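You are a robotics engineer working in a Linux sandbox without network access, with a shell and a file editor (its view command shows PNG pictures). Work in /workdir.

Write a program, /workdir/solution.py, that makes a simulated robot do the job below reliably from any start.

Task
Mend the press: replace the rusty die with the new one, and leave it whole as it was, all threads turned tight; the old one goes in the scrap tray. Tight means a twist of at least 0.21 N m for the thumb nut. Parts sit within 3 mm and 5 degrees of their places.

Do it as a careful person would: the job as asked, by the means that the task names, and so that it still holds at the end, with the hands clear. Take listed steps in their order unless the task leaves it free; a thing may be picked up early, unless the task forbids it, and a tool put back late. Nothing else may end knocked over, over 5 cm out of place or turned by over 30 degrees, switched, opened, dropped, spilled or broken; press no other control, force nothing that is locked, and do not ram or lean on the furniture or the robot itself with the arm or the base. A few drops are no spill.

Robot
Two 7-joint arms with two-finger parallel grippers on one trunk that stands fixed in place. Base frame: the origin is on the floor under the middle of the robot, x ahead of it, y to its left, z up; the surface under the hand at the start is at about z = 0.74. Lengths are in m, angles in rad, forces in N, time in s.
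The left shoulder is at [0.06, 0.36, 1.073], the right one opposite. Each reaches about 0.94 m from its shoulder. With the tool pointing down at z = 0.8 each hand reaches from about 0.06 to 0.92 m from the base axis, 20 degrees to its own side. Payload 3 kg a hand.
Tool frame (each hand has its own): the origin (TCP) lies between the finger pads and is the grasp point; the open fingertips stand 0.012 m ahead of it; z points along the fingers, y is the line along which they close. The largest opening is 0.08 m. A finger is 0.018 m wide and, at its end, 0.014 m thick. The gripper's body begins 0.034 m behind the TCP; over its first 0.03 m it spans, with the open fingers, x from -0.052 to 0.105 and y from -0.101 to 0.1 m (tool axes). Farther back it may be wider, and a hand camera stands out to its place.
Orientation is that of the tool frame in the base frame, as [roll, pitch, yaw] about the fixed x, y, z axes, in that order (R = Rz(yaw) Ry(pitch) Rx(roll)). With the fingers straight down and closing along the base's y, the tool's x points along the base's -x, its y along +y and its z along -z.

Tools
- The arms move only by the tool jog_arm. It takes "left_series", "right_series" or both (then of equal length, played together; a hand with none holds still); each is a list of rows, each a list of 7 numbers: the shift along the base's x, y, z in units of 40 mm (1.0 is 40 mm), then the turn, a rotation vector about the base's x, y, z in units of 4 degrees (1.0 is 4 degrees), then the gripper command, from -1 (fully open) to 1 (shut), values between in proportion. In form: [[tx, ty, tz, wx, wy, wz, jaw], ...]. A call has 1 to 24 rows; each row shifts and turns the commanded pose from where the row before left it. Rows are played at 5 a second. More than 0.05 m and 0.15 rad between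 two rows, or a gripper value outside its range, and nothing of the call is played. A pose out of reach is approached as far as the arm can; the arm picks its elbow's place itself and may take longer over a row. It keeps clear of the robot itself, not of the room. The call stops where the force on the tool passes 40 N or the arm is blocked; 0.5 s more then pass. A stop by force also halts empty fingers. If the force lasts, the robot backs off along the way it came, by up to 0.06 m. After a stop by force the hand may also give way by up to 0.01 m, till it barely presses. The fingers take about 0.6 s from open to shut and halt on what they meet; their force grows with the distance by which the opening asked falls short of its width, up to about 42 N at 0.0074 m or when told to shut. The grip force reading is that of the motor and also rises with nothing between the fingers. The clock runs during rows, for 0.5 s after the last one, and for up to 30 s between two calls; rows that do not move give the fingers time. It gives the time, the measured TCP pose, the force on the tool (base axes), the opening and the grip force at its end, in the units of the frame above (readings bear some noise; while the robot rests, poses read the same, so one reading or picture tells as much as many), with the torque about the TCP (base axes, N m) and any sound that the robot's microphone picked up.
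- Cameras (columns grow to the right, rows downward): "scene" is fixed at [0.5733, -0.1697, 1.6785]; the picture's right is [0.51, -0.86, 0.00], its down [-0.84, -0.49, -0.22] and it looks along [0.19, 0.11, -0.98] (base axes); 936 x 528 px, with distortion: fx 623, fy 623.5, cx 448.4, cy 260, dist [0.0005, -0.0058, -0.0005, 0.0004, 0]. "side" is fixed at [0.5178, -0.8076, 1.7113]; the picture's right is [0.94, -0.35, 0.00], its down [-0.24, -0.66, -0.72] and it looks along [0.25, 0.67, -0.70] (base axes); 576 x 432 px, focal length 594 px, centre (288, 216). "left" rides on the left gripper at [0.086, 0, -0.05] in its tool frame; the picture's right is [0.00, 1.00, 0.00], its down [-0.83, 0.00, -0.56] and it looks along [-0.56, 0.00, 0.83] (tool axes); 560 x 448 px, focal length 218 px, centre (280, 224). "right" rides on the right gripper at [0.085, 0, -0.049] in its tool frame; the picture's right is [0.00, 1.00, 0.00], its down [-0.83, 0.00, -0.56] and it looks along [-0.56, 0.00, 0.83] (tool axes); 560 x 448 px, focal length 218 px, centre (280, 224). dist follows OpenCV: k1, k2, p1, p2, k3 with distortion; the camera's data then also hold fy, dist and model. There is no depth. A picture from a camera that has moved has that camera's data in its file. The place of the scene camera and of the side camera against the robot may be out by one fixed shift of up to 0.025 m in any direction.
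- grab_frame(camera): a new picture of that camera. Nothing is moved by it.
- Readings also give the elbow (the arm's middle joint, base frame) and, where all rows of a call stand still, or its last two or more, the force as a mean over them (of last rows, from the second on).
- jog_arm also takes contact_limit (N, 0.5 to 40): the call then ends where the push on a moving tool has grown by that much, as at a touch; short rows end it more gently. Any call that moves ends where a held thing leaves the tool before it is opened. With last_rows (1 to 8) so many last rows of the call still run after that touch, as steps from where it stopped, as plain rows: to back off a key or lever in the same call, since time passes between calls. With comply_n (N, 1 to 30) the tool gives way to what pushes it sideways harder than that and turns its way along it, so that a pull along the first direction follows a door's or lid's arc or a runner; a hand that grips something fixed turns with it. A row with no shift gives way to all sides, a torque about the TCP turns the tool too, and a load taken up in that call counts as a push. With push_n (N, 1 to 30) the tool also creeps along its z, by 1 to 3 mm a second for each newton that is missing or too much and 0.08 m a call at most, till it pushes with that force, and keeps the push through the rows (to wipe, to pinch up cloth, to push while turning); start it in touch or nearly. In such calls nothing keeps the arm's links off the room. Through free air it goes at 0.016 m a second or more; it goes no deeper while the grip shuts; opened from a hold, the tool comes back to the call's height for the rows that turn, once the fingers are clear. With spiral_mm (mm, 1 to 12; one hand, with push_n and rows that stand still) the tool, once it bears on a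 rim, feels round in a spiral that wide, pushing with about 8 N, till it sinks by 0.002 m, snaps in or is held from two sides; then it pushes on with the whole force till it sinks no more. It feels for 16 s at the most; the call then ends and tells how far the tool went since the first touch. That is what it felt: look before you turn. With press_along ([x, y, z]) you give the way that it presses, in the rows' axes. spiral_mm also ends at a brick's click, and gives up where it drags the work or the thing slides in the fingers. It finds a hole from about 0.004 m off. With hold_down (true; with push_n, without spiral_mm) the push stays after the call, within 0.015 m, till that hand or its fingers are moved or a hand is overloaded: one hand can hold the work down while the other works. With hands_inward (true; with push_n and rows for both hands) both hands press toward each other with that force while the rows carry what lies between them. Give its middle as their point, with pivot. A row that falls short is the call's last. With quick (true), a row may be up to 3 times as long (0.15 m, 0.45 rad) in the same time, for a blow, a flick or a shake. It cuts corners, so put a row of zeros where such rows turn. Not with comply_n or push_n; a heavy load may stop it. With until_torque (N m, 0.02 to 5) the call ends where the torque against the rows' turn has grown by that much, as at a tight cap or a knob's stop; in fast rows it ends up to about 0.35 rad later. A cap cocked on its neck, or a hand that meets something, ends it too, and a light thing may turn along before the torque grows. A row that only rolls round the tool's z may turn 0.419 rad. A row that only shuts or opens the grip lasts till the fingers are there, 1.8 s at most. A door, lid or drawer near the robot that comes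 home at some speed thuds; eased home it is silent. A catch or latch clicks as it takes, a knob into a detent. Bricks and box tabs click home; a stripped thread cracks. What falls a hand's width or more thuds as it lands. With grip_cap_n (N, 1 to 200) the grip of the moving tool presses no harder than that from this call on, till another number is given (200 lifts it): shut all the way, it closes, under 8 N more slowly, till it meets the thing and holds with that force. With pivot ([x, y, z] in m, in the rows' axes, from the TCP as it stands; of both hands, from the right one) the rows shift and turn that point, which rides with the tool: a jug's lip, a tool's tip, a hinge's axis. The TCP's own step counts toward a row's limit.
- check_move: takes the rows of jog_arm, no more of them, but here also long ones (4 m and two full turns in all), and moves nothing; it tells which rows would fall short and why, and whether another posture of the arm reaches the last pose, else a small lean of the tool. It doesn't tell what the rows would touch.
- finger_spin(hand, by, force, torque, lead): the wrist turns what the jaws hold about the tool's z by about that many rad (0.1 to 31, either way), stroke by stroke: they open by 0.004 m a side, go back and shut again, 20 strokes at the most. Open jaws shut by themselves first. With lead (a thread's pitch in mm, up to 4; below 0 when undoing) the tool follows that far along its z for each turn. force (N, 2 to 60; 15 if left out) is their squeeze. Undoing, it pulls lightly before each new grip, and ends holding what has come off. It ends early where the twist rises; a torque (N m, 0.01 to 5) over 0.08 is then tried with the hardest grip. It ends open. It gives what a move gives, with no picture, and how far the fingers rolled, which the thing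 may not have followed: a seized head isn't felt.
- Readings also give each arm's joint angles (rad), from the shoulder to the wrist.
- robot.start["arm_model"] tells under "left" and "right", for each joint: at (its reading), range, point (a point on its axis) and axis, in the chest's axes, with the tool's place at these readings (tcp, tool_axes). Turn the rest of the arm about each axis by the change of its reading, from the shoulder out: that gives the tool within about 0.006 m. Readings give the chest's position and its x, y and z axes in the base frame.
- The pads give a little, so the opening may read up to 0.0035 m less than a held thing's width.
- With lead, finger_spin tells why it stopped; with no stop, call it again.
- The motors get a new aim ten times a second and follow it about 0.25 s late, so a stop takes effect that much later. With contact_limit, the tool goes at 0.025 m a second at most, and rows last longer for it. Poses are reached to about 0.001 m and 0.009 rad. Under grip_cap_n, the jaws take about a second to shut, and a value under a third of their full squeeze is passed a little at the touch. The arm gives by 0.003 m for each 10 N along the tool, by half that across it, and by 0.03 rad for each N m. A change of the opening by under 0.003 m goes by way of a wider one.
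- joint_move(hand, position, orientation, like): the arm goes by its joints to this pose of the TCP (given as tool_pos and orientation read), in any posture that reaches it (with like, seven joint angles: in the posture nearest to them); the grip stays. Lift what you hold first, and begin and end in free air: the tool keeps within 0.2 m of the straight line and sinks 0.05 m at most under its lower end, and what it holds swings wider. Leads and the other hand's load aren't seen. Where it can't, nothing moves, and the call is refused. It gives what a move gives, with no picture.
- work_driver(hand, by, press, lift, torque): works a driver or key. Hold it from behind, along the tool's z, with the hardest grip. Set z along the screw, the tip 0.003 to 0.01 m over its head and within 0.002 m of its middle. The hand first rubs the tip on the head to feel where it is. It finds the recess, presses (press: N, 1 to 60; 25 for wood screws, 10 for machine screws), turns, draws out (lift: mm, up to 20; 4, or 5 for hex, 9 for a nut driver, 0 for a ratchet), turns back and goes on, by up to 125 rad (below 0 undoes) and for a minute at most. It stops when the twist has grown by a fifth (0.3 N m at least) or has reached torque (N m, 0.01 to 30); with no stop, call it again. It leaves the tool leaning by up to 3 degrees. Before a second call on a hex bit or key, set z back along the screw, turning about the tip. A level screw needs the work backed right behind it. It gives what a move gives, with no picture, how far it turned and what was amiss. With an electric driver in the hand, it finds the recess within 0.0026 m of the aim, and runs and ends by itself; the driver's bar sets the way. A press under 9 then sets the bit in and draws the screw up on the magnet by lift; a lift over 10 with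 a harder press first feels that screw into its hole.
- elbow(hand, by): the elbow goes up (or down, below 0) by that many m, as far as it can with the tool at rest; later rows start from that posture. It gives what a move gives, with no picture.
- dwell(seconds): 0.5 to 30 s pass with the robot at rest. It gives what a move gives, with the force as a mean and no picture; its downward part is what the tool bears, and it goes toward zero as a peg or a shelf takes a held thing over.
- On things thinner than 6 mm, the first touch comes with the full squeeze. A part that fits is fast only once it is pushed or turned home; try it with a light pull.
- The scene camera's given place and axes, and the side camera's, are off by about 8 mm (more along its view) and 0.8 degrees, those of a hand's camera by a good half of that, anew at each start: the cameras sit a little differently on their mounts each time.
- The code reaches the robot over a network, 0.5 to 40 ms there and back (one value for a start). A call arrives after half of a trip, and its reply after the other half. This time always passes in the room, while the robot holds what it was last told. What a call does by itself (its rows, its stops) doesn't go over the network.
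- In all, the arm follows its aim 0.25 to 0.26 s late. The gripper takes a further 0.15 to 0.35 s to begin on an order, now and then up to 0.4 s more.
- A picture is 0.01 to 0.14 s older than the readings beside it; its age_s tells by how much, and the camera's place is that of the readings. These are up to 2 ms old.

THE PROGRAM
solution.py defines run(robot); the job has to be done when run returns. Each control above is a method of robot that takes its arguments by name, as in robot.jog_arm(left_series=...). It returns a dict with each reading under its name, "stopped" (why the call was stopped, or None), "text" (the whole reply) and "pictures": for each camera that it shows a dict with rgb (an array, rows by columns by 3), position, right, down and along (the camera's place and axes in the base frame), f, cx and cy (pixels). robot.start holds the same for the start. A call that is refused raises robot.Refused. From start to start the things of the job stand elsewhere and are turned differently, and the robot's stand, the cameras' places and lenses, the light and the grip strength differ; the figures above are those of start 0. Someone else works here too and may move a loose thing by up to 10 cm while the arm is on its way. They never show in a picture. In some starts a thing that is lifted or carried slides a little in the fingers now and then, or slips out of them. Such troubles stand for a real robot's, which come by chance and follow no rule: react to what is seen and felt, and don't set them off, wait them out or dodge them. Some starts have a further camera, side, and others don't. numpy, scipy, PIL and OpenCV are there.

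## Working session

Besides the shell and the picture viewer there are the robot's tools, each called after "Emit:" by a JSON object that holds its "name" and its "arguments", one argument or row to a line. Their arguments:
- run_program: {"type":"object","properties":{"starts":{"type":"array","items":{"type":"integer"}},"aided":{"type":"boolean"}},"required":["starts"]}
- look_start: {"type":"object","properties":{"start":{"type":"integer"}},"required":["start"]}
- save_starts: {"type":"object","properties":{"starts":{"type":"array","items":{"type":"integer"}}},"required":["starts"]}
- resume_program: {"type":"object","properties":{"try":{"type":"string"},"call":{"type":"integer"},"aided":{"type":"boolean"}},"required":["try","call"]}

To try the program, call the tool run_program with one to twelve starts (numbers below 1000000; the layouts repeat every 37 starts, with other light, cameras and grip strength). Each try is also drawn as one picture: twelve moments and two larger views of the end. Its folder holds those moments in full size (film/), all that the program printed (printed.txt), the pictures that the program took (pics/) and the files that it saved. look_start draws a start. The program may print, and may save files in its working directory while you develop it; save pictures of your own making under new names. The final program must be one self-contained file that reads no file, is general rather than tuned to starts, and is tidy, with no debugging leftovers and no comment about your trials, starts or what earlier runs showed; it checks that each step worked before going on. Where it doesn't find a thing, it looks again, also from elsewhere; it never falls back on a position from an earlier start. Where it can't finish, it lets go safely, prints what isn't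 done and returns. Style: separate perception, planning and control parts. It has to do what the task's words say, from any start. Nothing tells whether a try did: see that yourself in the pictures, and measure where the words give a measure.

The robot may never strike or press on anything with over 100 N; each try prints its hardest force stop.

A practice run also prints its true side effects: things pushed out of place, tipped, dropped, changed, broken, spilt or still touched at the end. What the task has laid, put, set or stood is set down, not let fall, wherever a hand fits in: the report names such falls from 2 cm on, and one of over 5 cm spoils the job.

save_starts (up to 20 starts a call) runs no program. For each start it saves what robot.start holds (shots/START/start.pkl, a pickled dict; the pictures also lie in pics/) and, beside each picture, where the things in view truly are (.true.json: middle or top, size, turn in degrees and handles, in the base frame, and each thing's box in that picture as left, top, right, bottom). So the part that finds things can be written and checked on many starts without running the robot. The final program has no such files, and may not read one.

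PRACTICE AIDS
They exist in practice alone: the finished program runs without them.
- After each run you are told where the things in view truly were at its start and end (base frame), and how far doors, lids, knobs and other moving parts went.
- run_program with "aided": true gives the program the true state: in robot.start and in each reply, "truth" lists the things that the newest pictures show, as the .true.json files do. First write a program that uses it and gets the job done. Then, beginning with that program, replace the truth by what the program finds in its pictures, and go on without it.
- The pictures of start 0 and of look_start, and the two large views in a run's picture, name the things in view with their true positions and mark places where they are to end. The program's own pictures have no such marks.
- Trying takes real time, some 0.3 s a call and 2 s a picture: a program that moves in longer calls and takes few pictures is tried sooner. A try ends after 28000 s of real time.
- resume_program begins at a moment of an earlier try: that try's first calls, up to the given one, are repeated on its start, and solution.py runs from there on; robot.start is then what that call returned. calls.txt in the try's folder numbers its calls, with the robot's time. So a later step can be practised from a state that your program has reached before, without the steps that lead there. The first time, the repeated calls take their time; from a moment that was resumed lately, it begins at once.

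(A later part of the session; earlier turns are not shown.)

```bash
cd /workdir && cat src/d_*.py
```

```text
# ======================================================================================== planning

ROUGH_LEVEL = 0.74
HAND_CAMERA = Pose((0.085, 0, -0.05), turn('y', -34) @ turn('z', 90))
FINGER_GAP = 0.012          # by how much the fingers stand wider than a part when they pass it


class Bench:
    """What is known of the bench and the things on it."""

    def __init__(self):
        self.press, self.tray = Thing('press', BARE_PRESS), Thing('scrap tray', TRAY)
        self.block = Thing('kitting block', BLOCK)
        self.nuts, self.bridge, self.rusty_die, self.new_die = new_parts()
        self.level, self.surface = ROUGH_LEVEL, None

    def things(self, *without):
        every = [self.press, self.tray, self.block, *self.nuts, self.bridge, self.rusty_die, self.new_die]
        return [thing for thing in every if thing.pose is not None and thing not in without]

    def seat(self, part):
        return self.press.pose @ part.seat

    def engaged(self, part):
        """Whether a part sits in or on its place in the press, all the way home or not."""
        seat = self.seat(part)
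        return (np.linalg.norm((part.pose.p - seat.p)[:2]) < 0.005 and -0.005 < self.height(part) < 0.02
                and part.gap(part.pose, seat)[1] < 15)

    def height(self, part):
        """How high a part is over its seat."""
        return part.pose.p[2] - self.seat(part).p[2]

    def seated(self, part):
        distance, angle = part.gap(part.pose, self.seat(part))
        return part.sure and distance < 0.0025 and angle < (6 if part.shape is NUT else 3)

    def in_tray(self, part):
        return part.sure and TRAY_INSIDE.distance(self.tray.pose.inward(part.pose.p)) < 0

    def below_bridge(self, nut):
        return nut.sure and self.height(nut) < -0.03

    def clear_of_press(self, part):
        points = part.pose.outward(part.shape.surface(0.006))
        return part.sure and np.any(np.abs(self.press.pose.inward(points)[:, :2]) > [0.052, 0.102], 1).all()

    def obstacles(self, *without):
        clouds = [thing.pose.outward(thing.shape.surface(0.004)) for thing in self.things(*without)]
        return Obstacles(np.vstack([*clouds, self.surface.clutter if self.surface else np.zeros((0, 3))]), self.level)


TRAY_INSIDE = Box(about(0.045), about(0.07), (0, 0.032))


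def lowest_tip(tool, opening):
    return tool.outward(grid(about(0.009), about(opening / 2 + 0.014), [0.012]))[:, 2].min()


class Obstacles:
    """Points on everything that a hand or a carried part must not touch, and the height of the bench."""
    FAR = 0.03

    def __init__(self, points, level):
        self.points, self.level = points[points[:, 2] > level + 0.003], level

    def gap(self, solids, pose, floor=True):
        """The least distance, up to FAR, between these solids in a pose and the obstacles."""
        low, high = np.min([s.low for s in solids], 0), np.max([s.high for s in solids], 0)
        local = pose.inward(self.points)
        local = local[((local > low - self.FAR) & (local < high + self.FAR)).all(1)]
        gap = min([self.FAR] + [solid.distance(local).min() for solid in solids if len(local)])
        if floor:
            lowest = min(np.minimum(s.low * pose.R[2], s.high * pose.R[2]).sum() for s in solids)
            gap = min(gap, pose.p[2] + lowest - self.level)
        return gap

    def hand_gap(self, tool, opening):
        """The room round the hand; the fingertips, which work close to the bench, only have to miss that."""
        solids = hand_shape(round(opening * 1000)).solids
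        if lowest_tip(tool, opening) < self.level + 0.001:
            return -1.0
        return min(self.gap(solids[:6], tool, floor=False), self.gap(solids[6:], tool) - 0.002)


class Reach:
    """Where one arm can put its tool, and how the tool gets from one pose to another within the wrist's range."""
    SHOULDER_TO_WRIST, WRIST_BEHIND, WRIST_ASIDE, HALF_ROLL = 0.714, 0.207, 0.088, 142

    def __init__(self, side):
        self.side, self.sign = side, 1 if side == 'left' else -1
        self.shoulder = np.array([0.06, 0.36 * self.sign, 1.073])
        self.home = Pose((0.62, 0.6 * self.sign, 0.99), DOWNWARD)

    def spare(self, tool):
        """How much farther the arm could stretch."""
        way = tool.p - self.WRIST_BEHIND * tool.R[:, 2] - self.shoulder
        along = way @ tool.R[:, 2]
        return self.SHOULDER_TO_WRIST - np.hypot(along, np.sqrt(way @ way - along ** 2) - self.WRIST_ASIDE)

    def middle_yaw(self, place):
        """The tool's yaw with the wrist in the middle of its range."""
        way = place - self.shoulder
        return np.degrees(np.arctan2(way[1], way[0])) - 45 * self.sign

    def attitude(self, tool):
        """The tool's lean, as a level rotation vector, and its yaw, counted within the wrist's range."""
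        lean = least_turn(-UP, tool.R[:, 2])
        middle = self.middle_yaw(tool.p)
        yaw = middle + wrapped(Pose(R=lean.T @ tool.R @ DOWNWARD).yaw - middle)
        return np.r_[Rotation.from_matrix(lean).as_rotvec(degrees=True)[:2], yaw]

    def allows(self, tool):
        return self.spare(tool) > 0 and abs(self.attitude(tool)[2] - self.middle_yaw(tool.p)) < self.HALF_ROLL

    def between(self, start, goal, step, angle):
        """Poses along the way, the goal included, at most a step and an angle apart."""
        a, b = self.attitude(start), self.attitude(goal)
        count = int(max(np.linalg.norm(goal.p - start.p) / step, np.linalg.norm(b - a) / angle)) + 1
        poses = []
        for share in np.arange(1, count + 1) / count:
            x, y, yaw = a + share * (b - a)
            lean = Rotation.from_rotvec([x, y, 0], degrees=True).as_matrix()
            poses.append(Pose(start.p + share * (goal.p - start.p), lean @ turn('z', yaw) @ DOWNWARD))
        return poses

    def effort(self, start, goal):
        """Roughly the seconds that the way takes."""
        return max(np.linalg.norm(goal.p - start.p) / 0.15,
                   np.linalg.norm(self.attitude(goal) - self.attitude(start)) / 40)


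def tool_at(place, yaw, pitch=0.0):
    """A tool pose; with a pitch above 0 the camera is on the low side."""
    return Pose(place, turn('z', yaw) @ DOWNWARD @ turn('y', -pitch))


def route(reach, start, goal, obstacles, opening, load=None):
    """Poses along a way that is no higher than the hand and its load (shape, pose) need to stay clear."""
    jaw_space = [Box(about(0.009), about(opening / 2), (-0.034, 0.012))]

    def clear(tool):
        if load is None:
            return obstacles.hand_gap(tool, opening) > 0.015 and obstacles.gap(jaw_space, tool) > 0.015
        return obstacles.hand_gap(tool, opening) > 0.008 and obstacles.gap(load[0].solids, tool @ load[1]) > 0.01

    lowest = obstacles.level + 0.055 + (0 if load is None else load[1].p[2] - load[0].low[2] - 0.012)
    first, last = (end.raised(max(0, lowest - end.p[2])) for end in (start, goal))
    way = [first] + reach.between(first, last, 0.025 if load else 0.035, 8)
    lifts = np.arange(0, 0.2, 0.01)
    needs = ndimage.maximum_filter1d([next((lift for lift in lifts if clear(tool.raised(lift))), lifts[-1])
                                      for tool in way], 3)
    needs = np.minimum(np.maximum.accumulate(needs), np.maximum.accumulate(needs[::-1])[::-1])
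    return [tool.raised(need) for tool, need in zip(way, needs)] + [goal]


def viewpoint(target, distance, yaw, pitch):
    """The tool pose from which the hand's camera has the target in the middle of its picture."""
    R = tool_at(target, yaw, pitch).R
    return Pose(target - R @ HAND_CAMERA.outward(UP * distance), R)


def viewpoints(reach, start, target, count, distances, pitches, obstacles, blockers=()):
    """Tool poses that show a target from well-spread directions, close by, and in an order that is quick to visit."""
    options = []
    for yaw, pitch in itertools.product(reach.middle_yaw(target) + np.arange(-135, 136, 15), pitches):
        for distance in distances:
            tool = viewpoint(target, distance, yaw, pitch)
            if reach.allows(tool) and obstacles.hand_gap(tool, 0.08) > 0.015:
                sight = np.linspace(target, tool.outward(HAND_CAMERA.p), 40)[5:]
                hidden = any(thing.shape.distance(thing.pose.inward(sight)).min() < 0.008 for thing in blockers)
                options.append((tool, 6 * distance + hidden))
                break
    chosen = []
    while options and len(chosen) < count:
        def cost(option):
            tool, penalty = option
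            spread = min([np.linalg.norm(tool.R - other.R) + np.linalg.norm(tool.R[:, 2] - other.R[:, 2])
                          for other in chosen], default=0)
            return penalty + 0.08 * reach.effort([start, *chosen][-1], tool) - min(spread, 0.55 * count + 0.4)
        best = min(options, key=cost)
        options.remove(best)
        chosen.append(best[0])
    tours = (chosen, *(sorted(chosen, key=lambda tool: way * reach.attitude(tool)[2]) for way in (1, -1)))
    return min(tours, key=lambda tour: sum(map(reach.effort, [start] + tour, tour)))


@dataclass
class Grasp:
    """Which arm takes a part by which grip, with the tool's pose given in the part's frame."""
    reach: Reach
    grip: Grip
    tool: Pose

    @property
    def opening(self):
        return self.grip.width + FINGER_GAP

    def way_in(self, pose):
        """The direction from the grasp back to where the fingers come from."""
        across = (pose.R @ self.tool.R)[:, 1]
        way = UP - across * across[2]
        return way / np.linalg.norm(way)

    def room(self, pose, obstacles):
        tool = pose @ self.tool
        if not self.reach.allows(tool):
            return -1.0
        room = obstacles.hand_gap(tool, self.opening)
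        for back in (0.015, 0.03, 0.05) if room > 0 else ():
            room = min(room, obstacles.hand_gap(tool.shifted(self.way_in(pose) * back), self.opening))
        return room


def square_grasps(part, reach):
    """The grasps from straight above with which the part is taken out of the press and put into it."""
    grasps = []
    for grip in part.grips[:-1]:
        for across in (grip.across, -grip.across):
            R = np.column_stack([np.cross(across, -UP), across, -UP])
            toward_camera = 0.004 if part.shape is DIE else 0.0      # keeps the back of the hand off the stud
            grasps.append(Grasp(reach, grip, Pose(UP * (grip.height + grip.back) + R[:, 0] * toward_camera, R)))
    return grasps


def best_square_grasp(part, pose, reach, start, bench):
    """The square grasp of a part upright in this pose with the most room and the least turning, if there is one.
    The bridge is only taken so that it can go back the same way round."""
    if pose.tilt > 5:
        return None
    obstacles = bench.obstacles(part)
    rooms = [(grasp, grasp.room(pose, obstacles)) for grasp in square_grasps(part, reach)
             if part is not bench.bridge or reach.allows(bench.seat(part) @ grasp.tool)]
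    return max((option for option in rooms if option[1] > 0.002), default=(None,),
               key=lambda option: min(option[1], 0.015) - 0.002 * reach.effort(start, pose @ option[0].tool))[0]


PITCH_RANGE = (-45, 20)     # how far the tool can pitch close to the bench


def any_grasps(part, reaches):
    """All grasps of a part as it lies, with a cost that grows with their lean, their skew and the tilt they leave."""
    options = []
    for rank, grip in enumerate(part.grips):
        level = part.pose.R @ grip.across
        if abs(level[2]) > 0.6:
            continue
        for across, pitch, twist, roll in itertools.product((level, -level), range(-50, 31, 5), (0, -15, 15),
                                                            (0, -12, 12, -22, 22)):
            side = np.cross(across, -UP) / np.linalg.norm(np.cross(across, UP))
            square = np.column_stack([side, across, np.cross(side, across)]) @ turn('y', -pitch)
            up = square.T @ part.like(part.pose, square @ DOWNWARD).R[:, 2]
            righting = np.degrees(np.arctan2(-up[0], -up[2]))
            left = 180 if grip.across[2] else abs(righting - np.clip(righting, *PITCH_RANGE))
            R = square @ turn('x', roll) @ turn('z', twist)
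            cost = (0.3 * abs(pitch) + 1.2 * abs(twist) + 1.5 * abs(roll) + 1.5 * left
                    + (2.5 * max(0, left - 100) if part.shape is NUT else 4 * rank))
            for share, aside in ((1, 0), (0.5, 0), (1.2, 0), (1, 0.006), (1, -0.006)):
                place = part.pose.outward(UP * grip.height) - R[:, 2] * grip.back * share + R[:, 0] * aside
                options += [(cost + 10 * abs(1 - share) + 2000 * abs(aside), reach, grip, Pose(place, R))
                            for reach in reaches]
    return sorted(options, key=lambda option: option[0])


def was_tried(tool, tried):
    return any(np.linalg.norm(tool.R - other.R) < 0.35 and np.linalg.norm(tool.p - other.p) < 0.01 for other in tried)


def best_any_grasp(part, reaches, obstacles, tried):
    """The cheapest grasp that has room and differs from those tried in vain; the first arm is preferred."""
    best, lowest = None, np.inf
    own = Obstacles(part.pose.outward(part.shape.surface(0.003)), -1.0)
    for cost, reach, grip, tool in any_grasps(part, reaches):
        if cost >= lowest:
            break
        if reach.spare(tool) < 0 or was_tried(tool, tried):
            continue
        grasp = Grasp(reach, grip, part.pose.inverse() @ tool)
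        room = grasp.room(part.pose, obstacles)
        cost += 1500 * max(0, 0.015 - room) + 500 * max(0, 0.01 - reach.spare(tool)) + 3 * reaches.index(reach)
        if room > 0.001 and cost < lowest and own.hand_gap(tool, grasp.opening) > 0:
            best, lowest = grasp, cost
    return best


def free_spots(part, bench, reaches, aim, avoided):
    """Places on the bare bench for a part, within reach of all these arms. Those come first that are roomy, far
    from the bench's edge and close to the aim."""
    places = grid(bench.press.pose.p[0] + np.arange(-0.17, 0.05, 0.01), np.arange(-0.55, 0.55, 0.01), [bench.level])
    half = part.shape.high[:2]
    footprint = places[:, None] + np.outer(spaced(-1, 1, 0.5) * (half[1] - half[0]), bench.press.pose.R[:, 1])
    taken = np.vstack([bench.obstacles(part).points, *avoided])[:, :2]
    room = np.minimum(cKDTree(taken).query(footprint[..., :2])[0], bench.surface.room_at(footprint)).min(1) - half[0]
    costs = (np.linalg.norm(places[:, :2] - aim[:2], axis=1) - 6 * np.minimum(room, 0.05)
             - 8 * np.minimum(bench.surface.inland_at(places), 0.155))
    return [places[k] for k in np.argsort(costs) if room[k] > 0.02
            and all(reach.spare(Pose(places[k], DOWNWARD)) > 0.015 for reach in reaches)][:40:4]


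def placings(part, held, reach, start, spots, obstacles, opening, most_tilt):
    """The tool poses that stand the held part on one of the spots, those first that leave it most upright."""
    up = part.like(held, DOWNWARD).R[:, 2]
    righting = np.degrees(np.arctan2(-up[0], -up[2])) if abs(up[1]) < 0.7 else 0.0
    pitches = [righting] * bool(abs(righting) < 50) + list(range(-52, 31, 4))
    own_yaw = reach.attitude(start)[2] - wrapped((start @ held).yaw, 180) * (part.shape is BRIDGE)
    options = [(3 * abs(wrapped(pitch - righting)) + 0.1 * abs(yaw) * (1 + 4 * (part.shape is BRIDGE)) + 3 * rank,
                spot, own_yaw + yaw, pitch) for rank, spot in enumerate(spots) for yaw in range(-180, 180, 20)
               for pitch in pitches if abs(wrapped(pitch - righting)) < most_tilt]
    for _, spot, yaw, pitch in sorted(options, key=lambda option: option[0]):
        R = tool_at(spot, yaw, pitch).R @ held.R
        pose = Pose(spot - UP * (part.shape.surface(0.003) @ R[2]).min(), R)
        tool = pose @ held.inverse()
        short = max(0.0, spot[2] + 0.0012 - lowest_tip(tool, opening))      # the fingertips may come down first
        tool = tool.raised(short)
        if (short < 0.008 and reach.allows(tool) and obstacles.hand_gap(tool, opening) > 0.005
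                and obstacles.gap(part.shape.solids, pose.raised(0.008), floor=False) > 0.006):
            yield tool


def standing(part, pose, level):
    """The pose in which a part that is let go nearly upright comes to stand."""
    return Pose(np.r_[pose.p[:2], level - part.shape.low[2]], turn('z', pose.yaw))


def best_placing(part, held, tools, next_reach, bench):
    """The first of these tool poses after which the next arm has a square grasp of the part, else just the first."""
    first = next(tools, None)
    if first is None or next_reach is None or (first @ held).tilt > 40:
        return first
    for tool in itertools.chain([first], itertools.islice(tools, 150)):
        pose = standing(part, tool @ held, bench.level)
        if (tool @ held).tilt < (first @ held).tilt + 10 and all(
                best_square_grasp(part, pose.nudged([0, 0, 0, 0, 0, askew]), next_reach, tool, bench)
                for askew in ((0,) if part.shape is NUT else (-0.12, 0.12))):
            return tool
    return first


def touches(part, reach):
    """Tool poses that set the shut fingertips on top of a part, those near its middle and with little lean first."""
    pose = part.pose
    sky = pose.p + grid(*[spaced(-0.03, 0.03, 0.003)] * 2, [1.0])
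    spans = [solid.span(pose.inward(sky), -UP @ pose.R + 1e-9, 0.002) for solid in part.shape.solids]
    depths = np.min([np.where(enter < leave, enter - 0.002, 9.0) for enter, leave in spans], 0)
    tops = sorted((sky - np.outer(depths, UP))[depths < 9], key=lambda top: np.linalg.norm((top - pose.p)[:2]))
    outward = reach.middle_yaw(pose.p) + 45 * reach.sign
    attitudes = [turn('z', outward + swing) @ turn('y', -lean) @ turn('z', yaw) @ DOWNWARD
                 for lean in (0, 12, 25, 35, 41, 47) for yaw in (180, 90, -90, 0) for swing in (0, 10, -10, 25, -25)]
    for top, R in itertools.product(tops, attitudes):
        corners = grid(about(0.009), about(0.014), [0.012]) @ R.T
        yield Pose(top - corners[corners[:, 2] < corners[:, 2].min() + 0.001].mean(0), R)


def dragging(part, reaches, obstacles, tried):
    """An arm, and the tool poses between which its shut fingertips drag a part nearer by and into more room."""
    shape, pose = part.shape, part.pose
    reach = min(reaches, key=lambda reach: np.linalg.norm(pose.p - reach.shoulder))
    own = Obstacles(pose.outward(shape.surface(0.002)), -1.0)
    for start in touches(part, reach):
        if (not reach.allows(start) or was_tried(start, tried)
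                or any(obstacles.hand_gap(start.raised(lift), 0) < 0.001 for lift in spaced(0, 0.05, 0.01))
                or own.hand_gap(start.raised(0.005), 0) < 0.001):
            continue
        gains = []
        for shift in (turn('z', yaw)[0] * length for yaw in range(0, 360, 20) for length in (0.02, 0.04)):
            gaps = [obstacles.gap(shape.solids, pose.shifted(shift * share), floor=False) for share in (0, 0.2, 0.5, 1)]
            end = start.shifted(shift)
            if min(gaps) > min(gaps[0], 0.003) - 0.001 and reach.allows(end) and obstacles.hand_gap(end, 0) > 0.002:
                gains.append((gaps[-1] + 0.5 * min(reach.spare(Pose(end.p, DOWNWARD)), 0.03), end))
        if gains:
            return reach, start, max(gains, key=lambda gain: gain[0])[1]
    return None
```

```bash
cd /workdir && cat src/e_*.py; sed -n 1,200p src/f_*.py
```

```text
# ========================================================================================= control


class Trouble(Exception):
    """A step did not go as planned; it can be tried again after a new look."""


class Setback(Exception):
    """Steps that were done have to be undone and done again."""


class Stuck(Exception):
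    """The job cannot be taken any further."""


class Body:
    """The robot with its latest readings, and how its cameras sit on their mounts."""

    def __init__(self, robot):
        self.robot, self.readings = robot, robot.start
        self.mounts = {camera: Mount() for camera in ('left', 'right', 'scene', 'side')}

    def command(self, name, **arguments):
        try:
            self.readings = getattr(self.robot, name)(**arguments)
        except self.robot.Refused as refusal:
            raise Trouble(f'a move was refused: {refusal}') from refusal
        return self.readings['stopped']

    def view(self, camera, hand=None):
        """A new picture of a camera, or None if there is no such camera."""
        try:
            return View(self.robot.grab_frame(camera=camera)['pictures'][camera], self.mounts[camera], hand)
        except self.robot.Refused:
            return None


class Arm:
    """One arm: straight moves, touches, turns about the tool's axis, the fingers, and what they hold."""
    ROW_SHIFT, ROW_TURN, MOST_ROWS = 0.04, 4.0, 24
    EASY_POSTURE = [-0.4, 0.3, 0.0, 1.9, 0.0, 1.0, -0.4]

    def __init__(self, body, side):
        self.body, self.side, self.reach = body, side, Reach(side)
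        self.asked = 0.08           # the opening asked of the fingers
        self.part = None            # the part in the fingers,
        self.held = None            # its pose in the tool frame,
        self.width = None           # and the opening read when it was gripped

    def reading(self, name):
        return np.array(self.body.readings[f'{self.side}_{name}'])

    @property
    def tool(self):
        return Pose(self.reading('tool_pos') + self.body.mounts[self.side].carrier,
                    Rotation.from_euler('xyz', self.reading('orientation')).as_matrix())

    @property
    def yaw(self):
        return self.reach.attitude(self.tool)[2]

    @property
    def opening(self):
        return float(self.reading('opening'))

    @property
    def twisted(self):
        """Whether the shoulder has swung round toward the end of its range."""
        return abs(self.reading('joint angles')[0]) > 1.5

    def untwist(self):
        self.body.command('joint_move', hand=self.side, like=self.EASY_POSTURE,
                          position=self.reading('tool_pos').tolist(), orientation=self.reading('orientation').tolist())

    def view(self):
        return self.body.view(self.side, Thing('hand', hand_shape(round(self.opening * 1000)), self.tool))

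    def row(self, shift=(0, 0, 0), degrees=(0, 0, 0)):
        jaw = np.clip(1 - self.asked / 0.04, -1, 1)
        return [float(value) for value in (*np.divide(shift, self.ROW_SHIFT), *np.divide(degrees, self.ROW_TURN), jaw)]

    def play(self, rows, **options):
        """Plays rows and tells whether something stopped them; raises Trouble if the held part is lost."""
        stopped = None
        for first in range(0, len(rows), self.MOST_ROWS):
            series = {f'{self.side}_series': rows[first:first + self.MOST_ROWS]}
            stopped = self.body.command('jog_arm', **series, **options)
            if stopped:
                break
        if self.part and stopped and 'contact_limit' not in options:
            self.body.command('dwell', seconds=1.0)
        if self.part and self.opening < self.width - 0.008:
            part = self.let_go()
            raise Trouble(f'the {part.name} slipped out of the fingers')
        return bool(stopped)

    def rows_through(self, poses, step):
        """Rows from the tool's pose through these poses, with a rest at each sharp corner."""
        rows, last, heading = [], self.tool, np.zeros(3)
        for pose in poses:
            if pose is poses[-1] or self.reach.effort(last, pose) > 0.01:
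                rows += [self.row()] * bool(angle_between(heading, pose.p - last.p) > 50)
                heading = pose.p - last.p
                for tool in self.reach.between(last, pose, step, 8.1):
                    rows.append(self.row(tool.p - last.p, Rotation.from_matrix(tool.R @ last.R.T).as_rotvec(True)))
                    last = tool
        return rows

    def move(self, *poses, step=None):
        """Goes straight from pose to pose through free air."""
        if self.play(self.rows_through(poses, step or (0.025 if self.part else 0.045))):
            raise Trouble(f'the {self.side} arm was stopped on its way')

    def settle(self, goal, slack=0.0007):
        """Makes up for what the tool is short of a goal close by."""
        for _ in range(3):
            tool = self.tool
            if np.linalg.norm(tool.p - goal.p) < slack and np.linalg.norm(tool.R - goal.R) < 20 * slack:
                return
            self.move(goal, step=0.015)
        if np.linalg.norm(self.tool.p - goal.p) > 0.004:
            raise Trouble(f'the {self.side} arm does not reach its goal')

    def feel(self, goal, limit):
        """Goes slowly toward a goal and tells whether it touched something on the way."""
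        return self.play(self.rows_through([goal], 0.004), contact_limit=limit)

    def roll(self, degrees, rise=0.0, per_row=23.5, **options):
        """Turns the upright tool about its axis, anticlockwise seen from above, and tells whether it was stopped."""
        count = int(np.ceil(max(abs(degrees), 1) / per_row))
        return self.play([self.row(UP * rise / count, UP * degrees / count)] * count, **options)

    def push(self, force, spiral_mm=None):
        """Pushes along the tool, giving way to the sides or feeling round in a spiral."""
        if spiral_mm:
            self.play([self.row()] * 3, push_n=force, spiral_mm=spiral_mm)
        else:
            self.play([self.row()] * 12, push_n=force, comply_n=2)

    def wipe(self, shift, force):
        """Shifts the tool slowly while it presses down."""
        self.play([self.row()] * 3 + [self.row(shift / 12)] * 12, push_n=force, press_along=[0, 0, -1])

    def spread(self, opening):
        self.asked = opening
        self.play([self.row()])

    def squeeze(self, force, width):
        """Shuts the fingers and checks that they meet something of this width."""
        self.asked = 0.0
        self.play([self.row()], grip_cap_n=force)
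        if not -0.0055 < self.opening - width < 0.003:
            self.play([self.row()] * 3)
        if not -0.0055 < self.opening - width < 0.003:
            found = self.opening
            self.spread(max(found, width) + FINGER_GAP)
            raise Trouble(f'the fingers shut to {found * 1000:.0f} mm, not to {width * 1000:.0f} mm')

    def take(self, part, grip, pose):
        """Notes that the fingers hold a part that lay in this pose; they have drawn it square and to their middle."""
        held = self.tool.inverse() @ pose
        across = held.R @ grip.across
        R = least_turn(across, np.copysign(np.eye(3)[1], across[1]) * [0, 1, 0]) @ held.R
        middle = held.outward(UP * grip.height) * [1, 0, 1]
        self.part, self.held, self.width = part, Pose(middle - R[:, 2] * grip.height, R), self.opening
        part.pose, part.sure = None, False

    def let_go(self):
        """Notes that the fingers no longer hold their part, and where they left it."""
        part, self.part = self.part, None
        part.pose = self.tool @ self.held
        return part

    def release(self):
        self.let_go()
        self.spread(self.width + FINGER_GAP + 0.002)


# ========================================================================================= the job


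class Crew:
    """Both arms at the bench: only one at a time is out, and its ways lead over the things on the bench."""

    def __init__(self, robot):
        self.body, self.bench = Body(robot), Bench()
        self.arms = {side: Arm(self.body, side) for side in ('left', 'right')}

    def nearest_arm(self, place):
        return min(self.arms.values(), key=lambda arm: np.linalg.norm(place - arm.reach.shoulder))

    def other(self, arm):
        return self.arms['right' if arm.side == 'left' else 'left']

    def travel(self, arm, goal, opening=None):
        self.send_home(self.other(arm))
        if arm.twisted and not arm.part:
            self.send_home(arm)
            arm.untwist()
        self.follow_route(arm, goal, opening)

    def send_home(self, arm):
        if np.linalg.norm(arm.tool.p - arm.reach.home.p) > 0.02:
            self.follow_route(arm, arm.reach.home, 0.08)

    def follow_route(self, arm, goal, opening):
        load = (arm.part.shape, arm.held) if arm.part else None
        if opening and not load:
            arm.asked = opening
        widest = arm.opening if load else max(arm.opening, arm.asked)
        arm.move(*route(arm.reach, arm.tool, goal, self.bench.obstacles(), widest, load))


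class Lookout:
    """Takes the cameras to where they can see, and enters what they find in the model of the bench."""

    def __init__(self, crew):
        self.crew, self.bench, self.body = crew, crew.bench, crew.body

    def area(self, step, height=0.0, middle=(0.74, 0.0), half=(0.24, 0.6)):
        return grid(*(spaced(*about(h, m), step) for h, m in zip(half, middle)), [self.bench.level + height])

    def look_from(self, arm, tool):
        self.crew.travel(arm, tool, 0.08)
        return arm.view()

    def overview(self, shift=0.0):
        """Pictures of the whole bench by camera name: from each hand, and from the fixed cameras with the arms away."""
        views = {}
        for side, arm in self.crew.arms.items():
            target = np.array([0.79 - shift, arm.reach.sign * (0.14 + 2 * shift), self.bench.level])
            views[side] = self.look_from(arm, viewpoint(target, 0.36, -500 * shift * arm.reach.sign, -12))
            self.crew.send_home(arm)
        views.update({camera: self.body.view(camera) for camera in ('scene', 'side')})
        return {camera: view for camera, view in views.items() if view}

    def survey(self):
        """Finds the press, learns from it how the cameras sit, then finds the other things and the free room."""
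        for shift in (0.0, 0.05, 0.09):
            views = self.overview(shift)
            if self.find_press(views) and self.measure_press(views) and self.find_tray(list(views.values())):
                self.map_bench(views)
                return
        raise Stuck('the press or the scrap tray is not to be seen')

    def find_press(self, views):
        """Seeks the press among the dark things in each view in turn, and tells whether it was found."""
        for view in views.values():
            view.cover([])
            places = tinted(view, self.area(0.006, 0.02), is_dark, 0.03) - UP * 0.02
            match = len(places) and find_level(WHOLE_PRESS, [view], places, yawed(np.eye(3), 5, 180), 0.006)
            if match and match.score > GOOD_MATCH:
                self.place_press(match.pose)
                return True
        return False

    def place_press(self, pose):
        bench = self.bench
        bench.press.pose, bench.level = pose, pose.p[2]
        for part in (*bench.nuts, bench.bridge, bench.rusty_die):
            part.pose, part.sure = bench.seat(part), True

    def measure_press(self, overviews):
        """Views the press from all round with each hand, which gives its exact pose and the cameras' mounts."""
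        bench, rough = self.bench, self.bench.press.pose
        views = list(overviews.items())
        for side, arm in self.crew.arms.items():
            tour = viewpoints(arm.reach, arm.tool, rough.p + UP * 0.04, 4, np.arange(0.17, 0.33, 0.02),
                              (-30, 0, 20), Obstacles(self.room_to_look(rough), bench.level))
            views += [(side, self.look_from(arm, tool)) for tool in tour]
        measured = measure(views, rough)
        if measured:
            self.place_press(measured[0])
            self.body.mounts.update(measured[1])
        return bool(measured)

    @staticmethod
    def room_to_look(press):
        """Obstacles to assume before the bench is mapped: the press, low things round it and tall ones behind."""
        low = grid(spaced(-0.15, 0.2, 0.01), spaced(-0.4, 0.4, 0.01), [0.05]) + press.p
        tall = grid([0.19], spaced(-0.4, 0.4, 0.01), spaced(0.05, 0.25, 0.01)) + press.p
        return np.vstack([press.outward(WHOLE_PRESS.surface(0.004)) + UP * 0.01, low, tall])

    def find_by_tint(self, thing, views, test, radius):
        """Seeks a level thing of one colour and tells whether it was found."""
        for view in views:
            view.cover(self.bench.things(thing))
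        places = np.unique(np.vstack([tinted(view, self.area(0.005), test, radius) for view in views]), axis=0)
        match = len(places) and find_level(thing.shape, views, places, yawed(np.eye(3), 6, 180), 0.005)
        if match and match.score > GOOD_MATCH:
            thing.pose = match.pose
            return True
        return False

    def find_tray(self, views):
        return self.find_by_tint(self.bench.tray, views, is_red, 0.035)

    def map_bench(self, views):
        bench = self.bench
        from_above = [view for camera, view in views.items() if camera != 'side']
        self.find_by_tint(bench.block, from_above, is_dark, 0.028)
        bench.surface = Surface(from_above, bench.press.pose, bench.things())
        leads = self.leads(bench.new_die, from_above)
        bench.new_die.pose = leads[0] if leads else None

    def leads(self, part, views):
        """The likeliest poses of a part anywhere on the bench."""
        matches = recognise(part, views, self.bench.things(part), self.bench.surface, self.area(0.004, 0.015), count=2)
        return [match.pose for match in matches if match.score > 0.75 * POOR_MATCH]

    def locate(self, part):
        """Makes sure of a part's pose: close by where it was last known, and failing that all over the bench."""
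        if part.sure or (part.pose is not None and self.close_in(part, part.pose.p)):
            return
        for shift in (0.0, 0.05, 0.09):
            views = [view for camera, view in self.overview(shift).items() if camera != 'side']
            if any(self.close_in(part, lead.p) for lead in self.leads(part, views)):
                return
        raise Stuck(f'the {part.name} is not to be seen')

    def close_in(self, part, place):
        """Seeks a part round a place in close views from several sides, and tells whether it was found."""
        bench = self.bench
        others, obstacles = bench.things(part), bench.obstacles()
        lifts = np.arange(0, 0.011, 0.002) if part.shape is NUT else (0, 0.008)
        seats = [bench.seat(part).raised(lift) for lift in lifts]
        for count in (2, 3, 5):
            arm = self.crew.nearest_arm(place)
            place = np.r_[place[:2], min(place[2], bench.level + 0.04)]
            distances = np.arange(0.19 if part.shape is BRIDGE else 0.14, 0.34, 0.02)
            tour = viewpoints(arm.reach, arm.tool, place, count, distances, (-20, 0, 15), obstacles, others)
            views = [self.look_from(arm, tool) for tool in tour]
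            places = self.area(0.004, 0.015, place[:2], (0.12, 0.12))
            matches = recognise(part, views, others, bench.surface, places, seats)
            if not matches or matches[0].score < POOR_MATCH:
                return False
            best = matches[0]
            if np.linalg.norm((best.pose.p - place)[:2]) < 0.02 * count + 0.01 and (
                    best.score > max(GOOD_MATCH, 1.1 * best.rival) if count < 5 else best.score > FAIR_MATCH):
                part.pose, part.sure = part.like(best.pose, (part.pose or bench.press.pose).R), True
                return True
            place = best.pose.p
        return False

    def confirm(self, arm, part):
        """Tells from one picture whether a part is still about as it was known, and sharpens its pose."""
        view = arm.view()
        view.cover(self.bench.things(part))
        pose = refine(part.shape, part.pose, [view], ON_A_PLANE)
        distance, angle = part.gap(pose, part.pose)
        part.sure = rated(part.shape, pose, [view]).score > 0.9 * GOOD_MATCH and distance < 0.005 and angle < 6
        if part.sure:
            part.pose = part.like(pose, part.pose.R)
        return part.sure

    def confirm_seat(self, arm, part):
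        """Looks whether a part that the hand has just left is home; in doubt, from more sides."""
        part.pose = self.bench.seat(part)
        if not (self.confirm(arm, part) and self.bench.seated(part)):
            part.sure = False
            self.locate(part)

    def confirm_tray(self, arm):
        """Checks in one picture that the tray is where it was known; if not, seeks it."""
        view, tray = arm.view(), self.bench.tray
        view.cover(self.bench.things(tray) + [Thing('load', arm.part.shape, arm.tool @ arm.held)])
        pose = refine(TRAY, tray.pose, [view], ON_A_PLANE, (8, 6, 4, 3, 2, 2))
        if agreement(TRAY, pose, [view]) > GOOD_MATCH and np.linalg.norm(pose.p - tray.pose.p) < 0.008:
            return True
        self.crew.travel(arm, viewpoint(tray.pose.p, 0.3, arm.reach.middle_yaw(tray.pose.p) + 45 * arm.reach.sign, 0))
        if not self.find_tray([arm.view()]):
            raise Trouble('the scrap tray is not where it was')
        return False

    def check_hold(self, arm):
        """Looks how the part sits in the fingers, and tells whether it has slid."""
```

```bash
cd /workdir && sed -n 200,620p src/f_*.py
```

```text
        """Looks how the part sits in the fingers, and tells whether it has slid."""
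        match = find_held(arm.part, arm.view(), arm.held)
        if match.score < FAIR_MATCH:
            return False
        distance, angle = arm.part.gap(match.pose, arm.held)
        arm.held = match.pose
        return distance > 0.002 or angle > 2


class Handler:
    """Picks parts up and sets them down on the bench or in the tray."""
    CARRYING_GRIP = 40

    def __init__(self, crew, lookout):
        self.crew, self.bench, self.lookout = crew, crew.bench, lookout
        self.vain_grasps, self.vain_drags, self.taken_spots = [], [], []

    def straddle(self, arm, tool, way_in=UP):
        """Brings the open fingers down on either side of a part."""
        above = tool.shifted(way_in * 0.028)
        arm.settle(above, 0.0012)
        if arm.feel(tool, 5) and np.linalg.norm(arm.tool.p - tool.p) > 0.003:
            arm.move(above)
            raise Trouble('the hand met something on its way to a grasp')
        arm.settle(tool, 0.001)

    def pick(self, part, grasp):
        """Takes a part, once a last look shows it still in its place, lifts it clear and gives the arm that has it."""
        arm = self.crew.arms[grasp.reach.side]
        way_in = grasp.way_in(part.pose)
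        self.crew.travel(arm, (part.pose @ grasp.tool).shifted(way_in * 0.05), grasp.opening)
        if not self.bench.seated(part) and not self.lookout.confirm(arm, part):
            raise Trouble(f'the {part.name} is not where it was')
        tool, part.sure = part.pose @ grasp.tool, False
        self.vain_grasps.append(tool)
        self.straddle(arm, tool, way_in)
        arm.squeeze(self.CARRYING_GRIP, grasp.grip.width)
        self.vain_grasps.pop()
        clear = 0.058 if part.shape is BRIDGE and self.bench.engaged(part) else 0.03
        arm.take(part, grasp.grip, part.pose)
        arm.move(arm.tool.raised(clear), step=0.008)
        return arm

    def set_down(self, arm, spots, most_tilt=180, next_reach=None, check=None):
        """Stands the held part on one of the spots, lets go once it bears, and tells whether that was done."""
        part, obstacles = arm.part, self.bench.obstacles()
        for hold_seen in (False, True):
            tools = placings(part, arm.held, arm.reach, arm.tool, spots, obstacles, arm.width + 0.014, most_tilt)
            tool = best_placing(part, arm.held, tools, next_reach, self.bench)
            if tool is None:
                return False
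            self.crew.travel(arm, tool.raised(0.03))
            if not hold_seen and check and not check(arm):
                return False
            if hold_seen or not self.lookout.check_hold(arm):
                break
        arm.move(tool.raised(0.012), step=0.01)
        if not arm.feel(tool.raised(-0.03), 3) or arm.tool.p[2] > tool.p[2] + 0.008:
            self.taken_spots.append(tool.p)
            raise Trouble(f'the {part.name} did not meet the bench at its height')
        as_planned = abs(arm.tool.p[2] - tool.p[2]) < 0.003
        arm.release()
        arm.move(arm.tool.raised(0.045), step=0.015)
        if as_planned and part.pose.tilt < 4:
            part.pose, part.sure = standing(part, part.pose, spots[0][2]), True
        return True

    def park(self, arm, next_arm=None):
        """Sets the held part down on the bench close by, and where the next arm can take it."""
        part, reaches = arm.part, [arm.reach, (next_arm or arm).reach]
        spots = free_spots(part, self.bench, reaches, arm.tool.p, self.taken_spots)
        if not self.set_down(arm, spots, next_reach=reaches[1]):
            raise Trouble(f'there is no room to set the {part.name} down')

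    def square_grasp(self, part, arm):
        grasp = best_square_grasp(part, part.pose, arm.reach, arm.tool, self.bench)
        return None if grasp is None or was_tried(part.pose @ grasp.tool, self.vain_grasps) else grasp

    def any_grasp(self, part, arm):
        """The best grasp of a part as it lies, by this arm or else by the other; with none, the part is shifted."""
        grasp = best_any_grasp(part, [arm.reach, self.crew.other(arm).reach], self.bench.obstacles(part),
                               self.vain_grasps)
        if grasp is None:
            self.vain_grasps, part.sure = [], False
            self.drag(part)
            raise Trouble(f'the {part.name} lay where no hand could take it')
        return grasp

    def drag(self, part):
        """Presses the shut fingertips on a part and draws it along the bench, if it can be reached at all."""
        reaches = [arm.reach for arm in self.crew.arms.values()]
        plan = dragging(part, reaches, self.bench.obstacles(part), self.vain_drags)
        if plan:
            reach, start, end = plan
            arm = self.crew.arms[reach.side]
            self.vain_drags.append(start)
            self.crew.travel(arm, start.raised(0.025), 0.001)
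            arm.settle(start.raised(0.02))
            if arm.feel(start.raised(-0.006), 3) and arm.tool.p[2] < start.p[2] + 0.006:
                arm.wipe(end.p - start.p, 18)
                part.pose = part.pose.shifted(end.p - start.p)

    def lift(self, part, arm):
        """Picks a part up, if possible with this arm, and gives the arm that has it."""
        grasp = self.square_grasp(part, arm)
        if grasp is None and self.bench.clear_of_press(part):
            grasp = best_any_grasp(part, [arm.reach], self.bench.obstacles(part), self.vain_grasps)
        return self.pick(part, grasp or self.square_grasp(part, self.crew.other(arm)) or self.any_grasp(part, arm))

    def discard(self, part):
        """Sets a part down in the scrap tray, or where the arm that reaches the tray can take it."""
        tray = self.bench.tray
        arm = self.lift(part, self.crew.nearest_arm(tray.pose.p))
        for _ in range(2):
            spots = list(tray.pose.outward(grid([0, -0.02, 0.02], [0, -0.035, 0.035], [0.004])))
            most_tilt = 180 if arm is self.crew.nearest_arm(tray.pose.p) else 12
            if self.set_down(arm, spots, most_tilt, check=self.lookout.confirm_tray):
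                self.lookout.confirm(arm, part)
                return
        self.park(arm, self.crew.nearest_arm(tray.pose.p))

    def fetch(self, part, arm):
        """Gets a part into this arm's fingers with a square grasp, if need be after standing it up nearer by."""
        for _ in range(5):
            self.lookout.locate(part)
            grasp = self.square_grasp(part, arm)
            if grasp:
                self.pick(part, grasp)
                return
            self.park(self.pick(part, self.any_grasp(part, arm)), arm)
        raise Trouble(f'the {part.name} does not come to stand upright')

    def recover(self):
        """After trouble: sets down what the hands hold, and lifts them out of the work."""
        for arm in self.crew.arms.values():
            if arm.tool.p[2] > self.bench.level + 0.2 and not arm.part:
                continue
            if not arm.part and arm.asked == 0:
                arm.spread(max(arm.opening, arm.width or 0) + FINGER_GAP)
            arm.move(arm.tool.raised(0.06 if arm.part else 0.04), step=0.01)
            if arm.part:
                self.park(arm)


class Fitter:
    """Puts parts into the press, and turns the nuts off and on."""
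    STROKE, TURNING_GRIP, TIGHTENING_GRIP, TIGHT = 280, 20, 32, 0.21
    NUT_OPENING, TURNING_BACK, THREAD_START = 0.041, 0.0085, 0.009

    def __init__(self, crew, lookout, handler):
        self.crew, self.bench, self.lookout, self.handler = crew, crew.bench, lookout, handler

    def arm_for(self, part):
        return self.crew.nearest_arm(self.bench.seat(part).p)

    def line_up(self, arm, height):
        """Holds the part square at a height over its seat and gives the tool's pose with the part seated."""
        part, seat = arm.part, self.bench.seat(arm.part)
        yaws = {NUT: range(-180, 180, 10), DIE: (0, 180), BRIDGE: (0,)}[part.shape]
        seats = [Pose(seat.p, seat.R @ turn('z', yaw)) for yaw in yaws]
        seats = [seat for seat in seats if arm.reach.allows(seat @ arm.held.inverse())]
        if not seats:
            raise Trouble(f'the arm cannot bring the {part.name} to its seat as it is held')
        seat = min(seats, key=lambda seat: arm.reach.effort(arm.tool, seat @ arm.held.inverse()))
        self.crew.travel(arm, (seat @ arm.held.inverse()).raised(height))
        slid = self.lookout.check_hold(arm)
        tool = seat @ arm.held.inverse()
        if slid and (angle_between(tool.R[:, 2], -UP) > 12 or not arm.reach.allows(tool)
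                     or self.bench.obstacles().hand_gap(tool, arm.width + 0.008) < 0.0005):
            raise Trouble(f'the {part.name} has slid too far in the fingers')
        return tool

    def insert(self, arm, tool, entry, force, caught):
        """Lowers the held part from its entry height and pushes it home; caught higher up, it feels its way in."""
        def short():
            return arm.tool.p[2] - tool.p[2]

        if short() > entry + 0.01 and arm.feel(tool.raised(entry), force):
            raise Trouble(f'something is in the way of the {arm.part.name}')
        arm.settle(tool.raised(entry))
        touched = arm.feel(tool.raised(-0.012), 0.8 * force)
        for spiral_mm, slack in ((None, 0.003), (4, caught), (None, caught)):
            if short() > slack:
                arm.push(force, spiral_mm)
        if short() > caught or not touched:
            raise Trouble(f'the {arm.part.name} does not go into its place')

    def fit(self, part):
        """Puts the die into its pocket or the bridge on its posts, and looks that it is seated."""
        arm = self.arm_for(part)
        self.handler.fetch(part, arm)
        hover, entry, caught = (0.06, 0.058, 0.012) if part.shape is BRIDGE else (0.07, 0.016, 0.0055)
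        self.insert(arm, self.line_up(arm, hover), entry, 10, caught)
        arm.release()
        arm.move(arm.tool.raised(0.075), step=0.015)
        self.lookout.confirm_seat(arm, part)

    def nut_tool(self, arm, nut, height, end):
        """The tool's pose on a nut at a height over its seat, at the one or the other end of the wrist's stroke."""
        place = self.bench.seat(nut).p + UP * (height + self.TURNING_BACK)
        return tool_at(place, arm.reach.middle_yaw(place) + end * self.STROKE / 2)

    def reach_for_nut(self, arm, tool):
        self.crew.travel(arm, tool.raised(0.04), self.NUT_OPENING)
        self.handler.straddle(arm, tool)

    def regrip(self, arm, tool, force):
        if arm.asked != self.NUT_OPENING:
            arm.spread(self.NUT_OPENING)
        back = arm.reach.attitude(tool)[2] - arm.yaw
        if abs(back) > 5:
            arm.roll(back)
        arm.settle(tool, 0.0012)
        arm.squeeze(force, NUT_WIDTH)

    @staticmethod
    def comes_away(arm):
        """Pulls lightly at the gripped nut and tells whether it follows."""
        before = arm.tool.p[2]
        arm.play([arm.row(UP * 0.005)])
        if arm.tool.p[2] - before > 0.0018:
            return True
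        arm.play([arm.row(UP * -0.005)])
        return False

    def unscrew(self, nut):
        """Turns a nut off its stud and parks it."""
        arm = self.arm_for(nut)
        height, nut.sure = max(0.0, self.bench.height(nut)), False
        self.reach_for_nut(arm, self.nut_tool(arm, nut, height, -1))
        lead = THREAD_PITCH * self.STROKE / 360
        for stroke in range(14):
            self.regrip(arm, self.nut_tool(arm, nut, height, -1), self.TURNING_GRIP if stroke else self.TIGHTENING_GRIP)
            if arm.roll(self.STROKE, lead, quick=True):
                raise Trouble(f'the {nut.name} does not turn')
            height = min(height + lead, self.THREAD_START)
            if height > 0.005 and self.comes_away(arm):
                break
        else:
            raise Trouble(f'the {nut.name} does not come off')
        arm.squeeze(self.handler.CARRYING_GRIP, NUT_WIDTH)
        arm.take(nut, nut.grips[0], Pose(arm.tool.p - UP * self.TURNING_BACK, arm.tool.R @ DOWNWARD @ turn('z', 90)))
        arm.move(arm.tool.raised(0.02), step=0.006)
        self.handler.park(arm)

    def put_on_stud(self, nut):
        arm = self.arm_for(nut)
        self.handler.fetch(nut, arm)
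        self.insert(arm, self.line_up(arm, 0.024).raised(self.THREAD_START), 0.012, 5, 0.0045)
        arm.let_go()
        arm.spread(self.NUT_OPENING)
        nut.pose = self.bench.seat(nut).raised(min(self.bench.height(nut), self.THREAD_START))

    def run_down(self, arm, nut):
        """Turns a nut down its stud until it resists, and gives how high over its seat it should then be."""
        height = max(0.0, self.bench.height(nut))
        lead = THREAD_PITCH * self.STROKE / 360
        for stroke in range(14):
            self.regrip(arm, self.nut_tool(arm, nut, height, 1), self.TURNING_GRIP)
            if height > self.THREAD_START - 0.002:
                arm.play([arm.row(UP * -0.0008)])
            before = arm.yaw
            stopped = arm.roll(-self.STROKE, -lead, quick=True, until_torque=0.12)
            height = max(0.0, height - THREAD_PITCH * (before - arm.yaw) / 360)
            if stopped:
                return height
            if stroke == 1 and self.comes_away(arm):
                raise Trouble(f'the thread of the {nut.name} does not catch')
        raise Trouble(f'the {nut.name} does not come to bear')

    def tighten(self, arm, nut):
        """Turns a seated nut on until the pads slip on it, and checks the twist that it has taken."""
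        for force in (self.TIGHTENING_GRIP, 1.4 * self.TIGHTENING_GRIP):
            self.regrip(arm, self.nut_tool(arm, nut, 0, 1), force)
            twists = []
            while len(twists) < 8 and not arm.roll(-16, per_row=4):
                twists.append(arm.reading('ft_torque')[2])
            if sum(twist > 1.25 * self.TIGHT for twist in twists) >= 2:
                return
        raise Trouble(f'the {nut.name} does not take the twist')

    def screw_on(self, nut):
        """Puts a nut on its stud, runs it down, tightens it and looks that it is seated."""
        arm = self.arm_for(nut)
        if self.bench.engaged(nut):
            self.reach_for_nut(arm, self.nut_tool(arm, nut, max(0.0, self.bench.height(nut)), 1))
        else:
            self.put_on_stud(nut)
        nut.sure = False
        if self.run_down(arm, nut) > 0.0025:
            self.handler.recover()
            self.lookout.locate(nut)
            if not self.bench.seated(nut):
                self.unscrew(nut)
                raise Trouble(f'the {nut.name} bound on its thread')
            self.reach_for_nut(arm, self.nut_tool(arm, nut, 0, 1))
        self.tighten(arm, nut)
        arm.spread(self.NUT_OPENING)
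        arm.move(arm.tool.raised(0.05), step=0.015)
        self.lookout.confirm_seat(arm, nut)


class Job:
    """The stages of the repair, each repeated from a new look until it is seen to be done."""
    TRIES = 12

    def __init__(self, robot):
        self.crew = Crew(robot)
        self.bench, self.lookout = self.crew.bench, Lookout(self.crew)
        self.handler = Handler(self.crew, self.lookout)
        self.fitter = Fitter(self.crew, self.lookout, self.handler)
        self.undone = self.stages()
        self.fumbles = 0            # how often in a row a nut was found lying on the press's base

    def stages(self):
        """The name of each stage, and a function that has one go at it and tells whether it is done."""
        bench, bind = self.bench, functools.partial
        return [('survey the bench', self.survey),
                *((f'take the {nut.name} off', bind(self.take_off, nut)) for nut in bench.nuts),
                *((f'set the {part.name} aside', bind(self.set_aside, part)) for part in (bench.bridge, *bench.nuts)),
                ('put the rusty die in the scrap tray', self.scrap),
                ('fit the new die', bind(self.put_back, bench.new_die)),
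                ('put the bridge back', bind(self.put_back, bench.bridge)),
                *((f'screw the {nut.name} on tight', bind(self.fasten, nut)) for nut in bench.nuts)]

    def survey(self):
        self.lookout.survey()
        return True

    def take_off(self, nut):
        """Frees the bridge of a nut; one that has fallen on the press's base stays there until there is more room."""
        self.lookout.locate(nut)
        if self.bench.engaged(nut):
            self.fitter.unscrew(nut)
        elif not self.bench.below_bridge(nut):
            self.set_aside(nut)
        return self.bench.below_bridge(nut)

    def set_aside(self, part):
        self.lookout.locate(part)
        if not self.bench.clear_of_press(part):
            self.handler.park(self.handler.lift(part, self.fitter.arm_for(part)))
        return self.bench.clear_of_press(part)

    def scrap(self):
        die = self.bench.rusty_die
        self.lookout.locate(die)
        if not self.bench.in_tray(die):
            self.handler.discard(die)
        return self.bench.in_tray(die)

    def put_back(self, part):
        self.lookout.locate(part)
        if not self.bench.seated(part):
            self.fitter.fit(part)
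        return self.bench.seated(part)

    def fasten(self, nut):
        self.lookout.locate(nut)
        hemmed_in = self.bench.below_bridge(nut) and not self.bench.clear_of_press(nut)
        self.fumbles = self.fumbles + 1 if hemmed_in else 0
        if self.fumbles > 3:
            raise Setback(f'the {nut.name} cannot be taken from the press with the bridge on')
        self.fitter.screw_on(nut)
        return self.bench.seated(nut)

    def achieve(self, stage):
        """Repeats a stage until it is done, and clears up after each trouble."""
        for _ in range(self.TRIES):
            try:
                if stage():
                    return
            except Trouble as trouble:
                print(f'Trouble: {trouble}.')
                self.recover()
        raise Stuck('the same stage went wrong again and again')

    def recover(self):
        for _ in range(3):
            try:
                return self.handler.recover()
            except Trouble as trouble:
                print(f'Trouble: {trouble}.')
        raise Stuck('the hands do not come free')

    def withdraw(self):
        """Lowers what a hand still holds until it bears, lets go of it, and takes both hands away."""
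        for arm in self.crew.arms.values():
            try:
                if arm.part:
                    arm.feel(arm.tool.raised(self.bench.level - arm.tool.p[2]), 3)
                    arm.release()
                self.crew.send_home(arm)
            except Trouble as trouble:
                print(f'Trouble: {trouble}.')

    def work_through(self):
        while self.undone:
            try:
                self.achieve(self.undone[0][1])
                self.undone.pop(0)
            except Setback as setback:
                print(f'Setback: {setback}.')
                self.undone = self.stages()[1:]

    def run(self):
        """Goes through the stages. Whatever stops them, it tells what is left undone and lets go safely."""
        try:
            self.work_through()
            print('Done: the new die is in, both nuts are tight, and the rusty die is in the scrap tray.')
        except Exception as reason:
            print(f'Stopped: {reason}. Not done: {"; ".join(name for name, _ in self.undone)}.')
        self.withdraw()


def run(robot):
    Job(robot).run()
```

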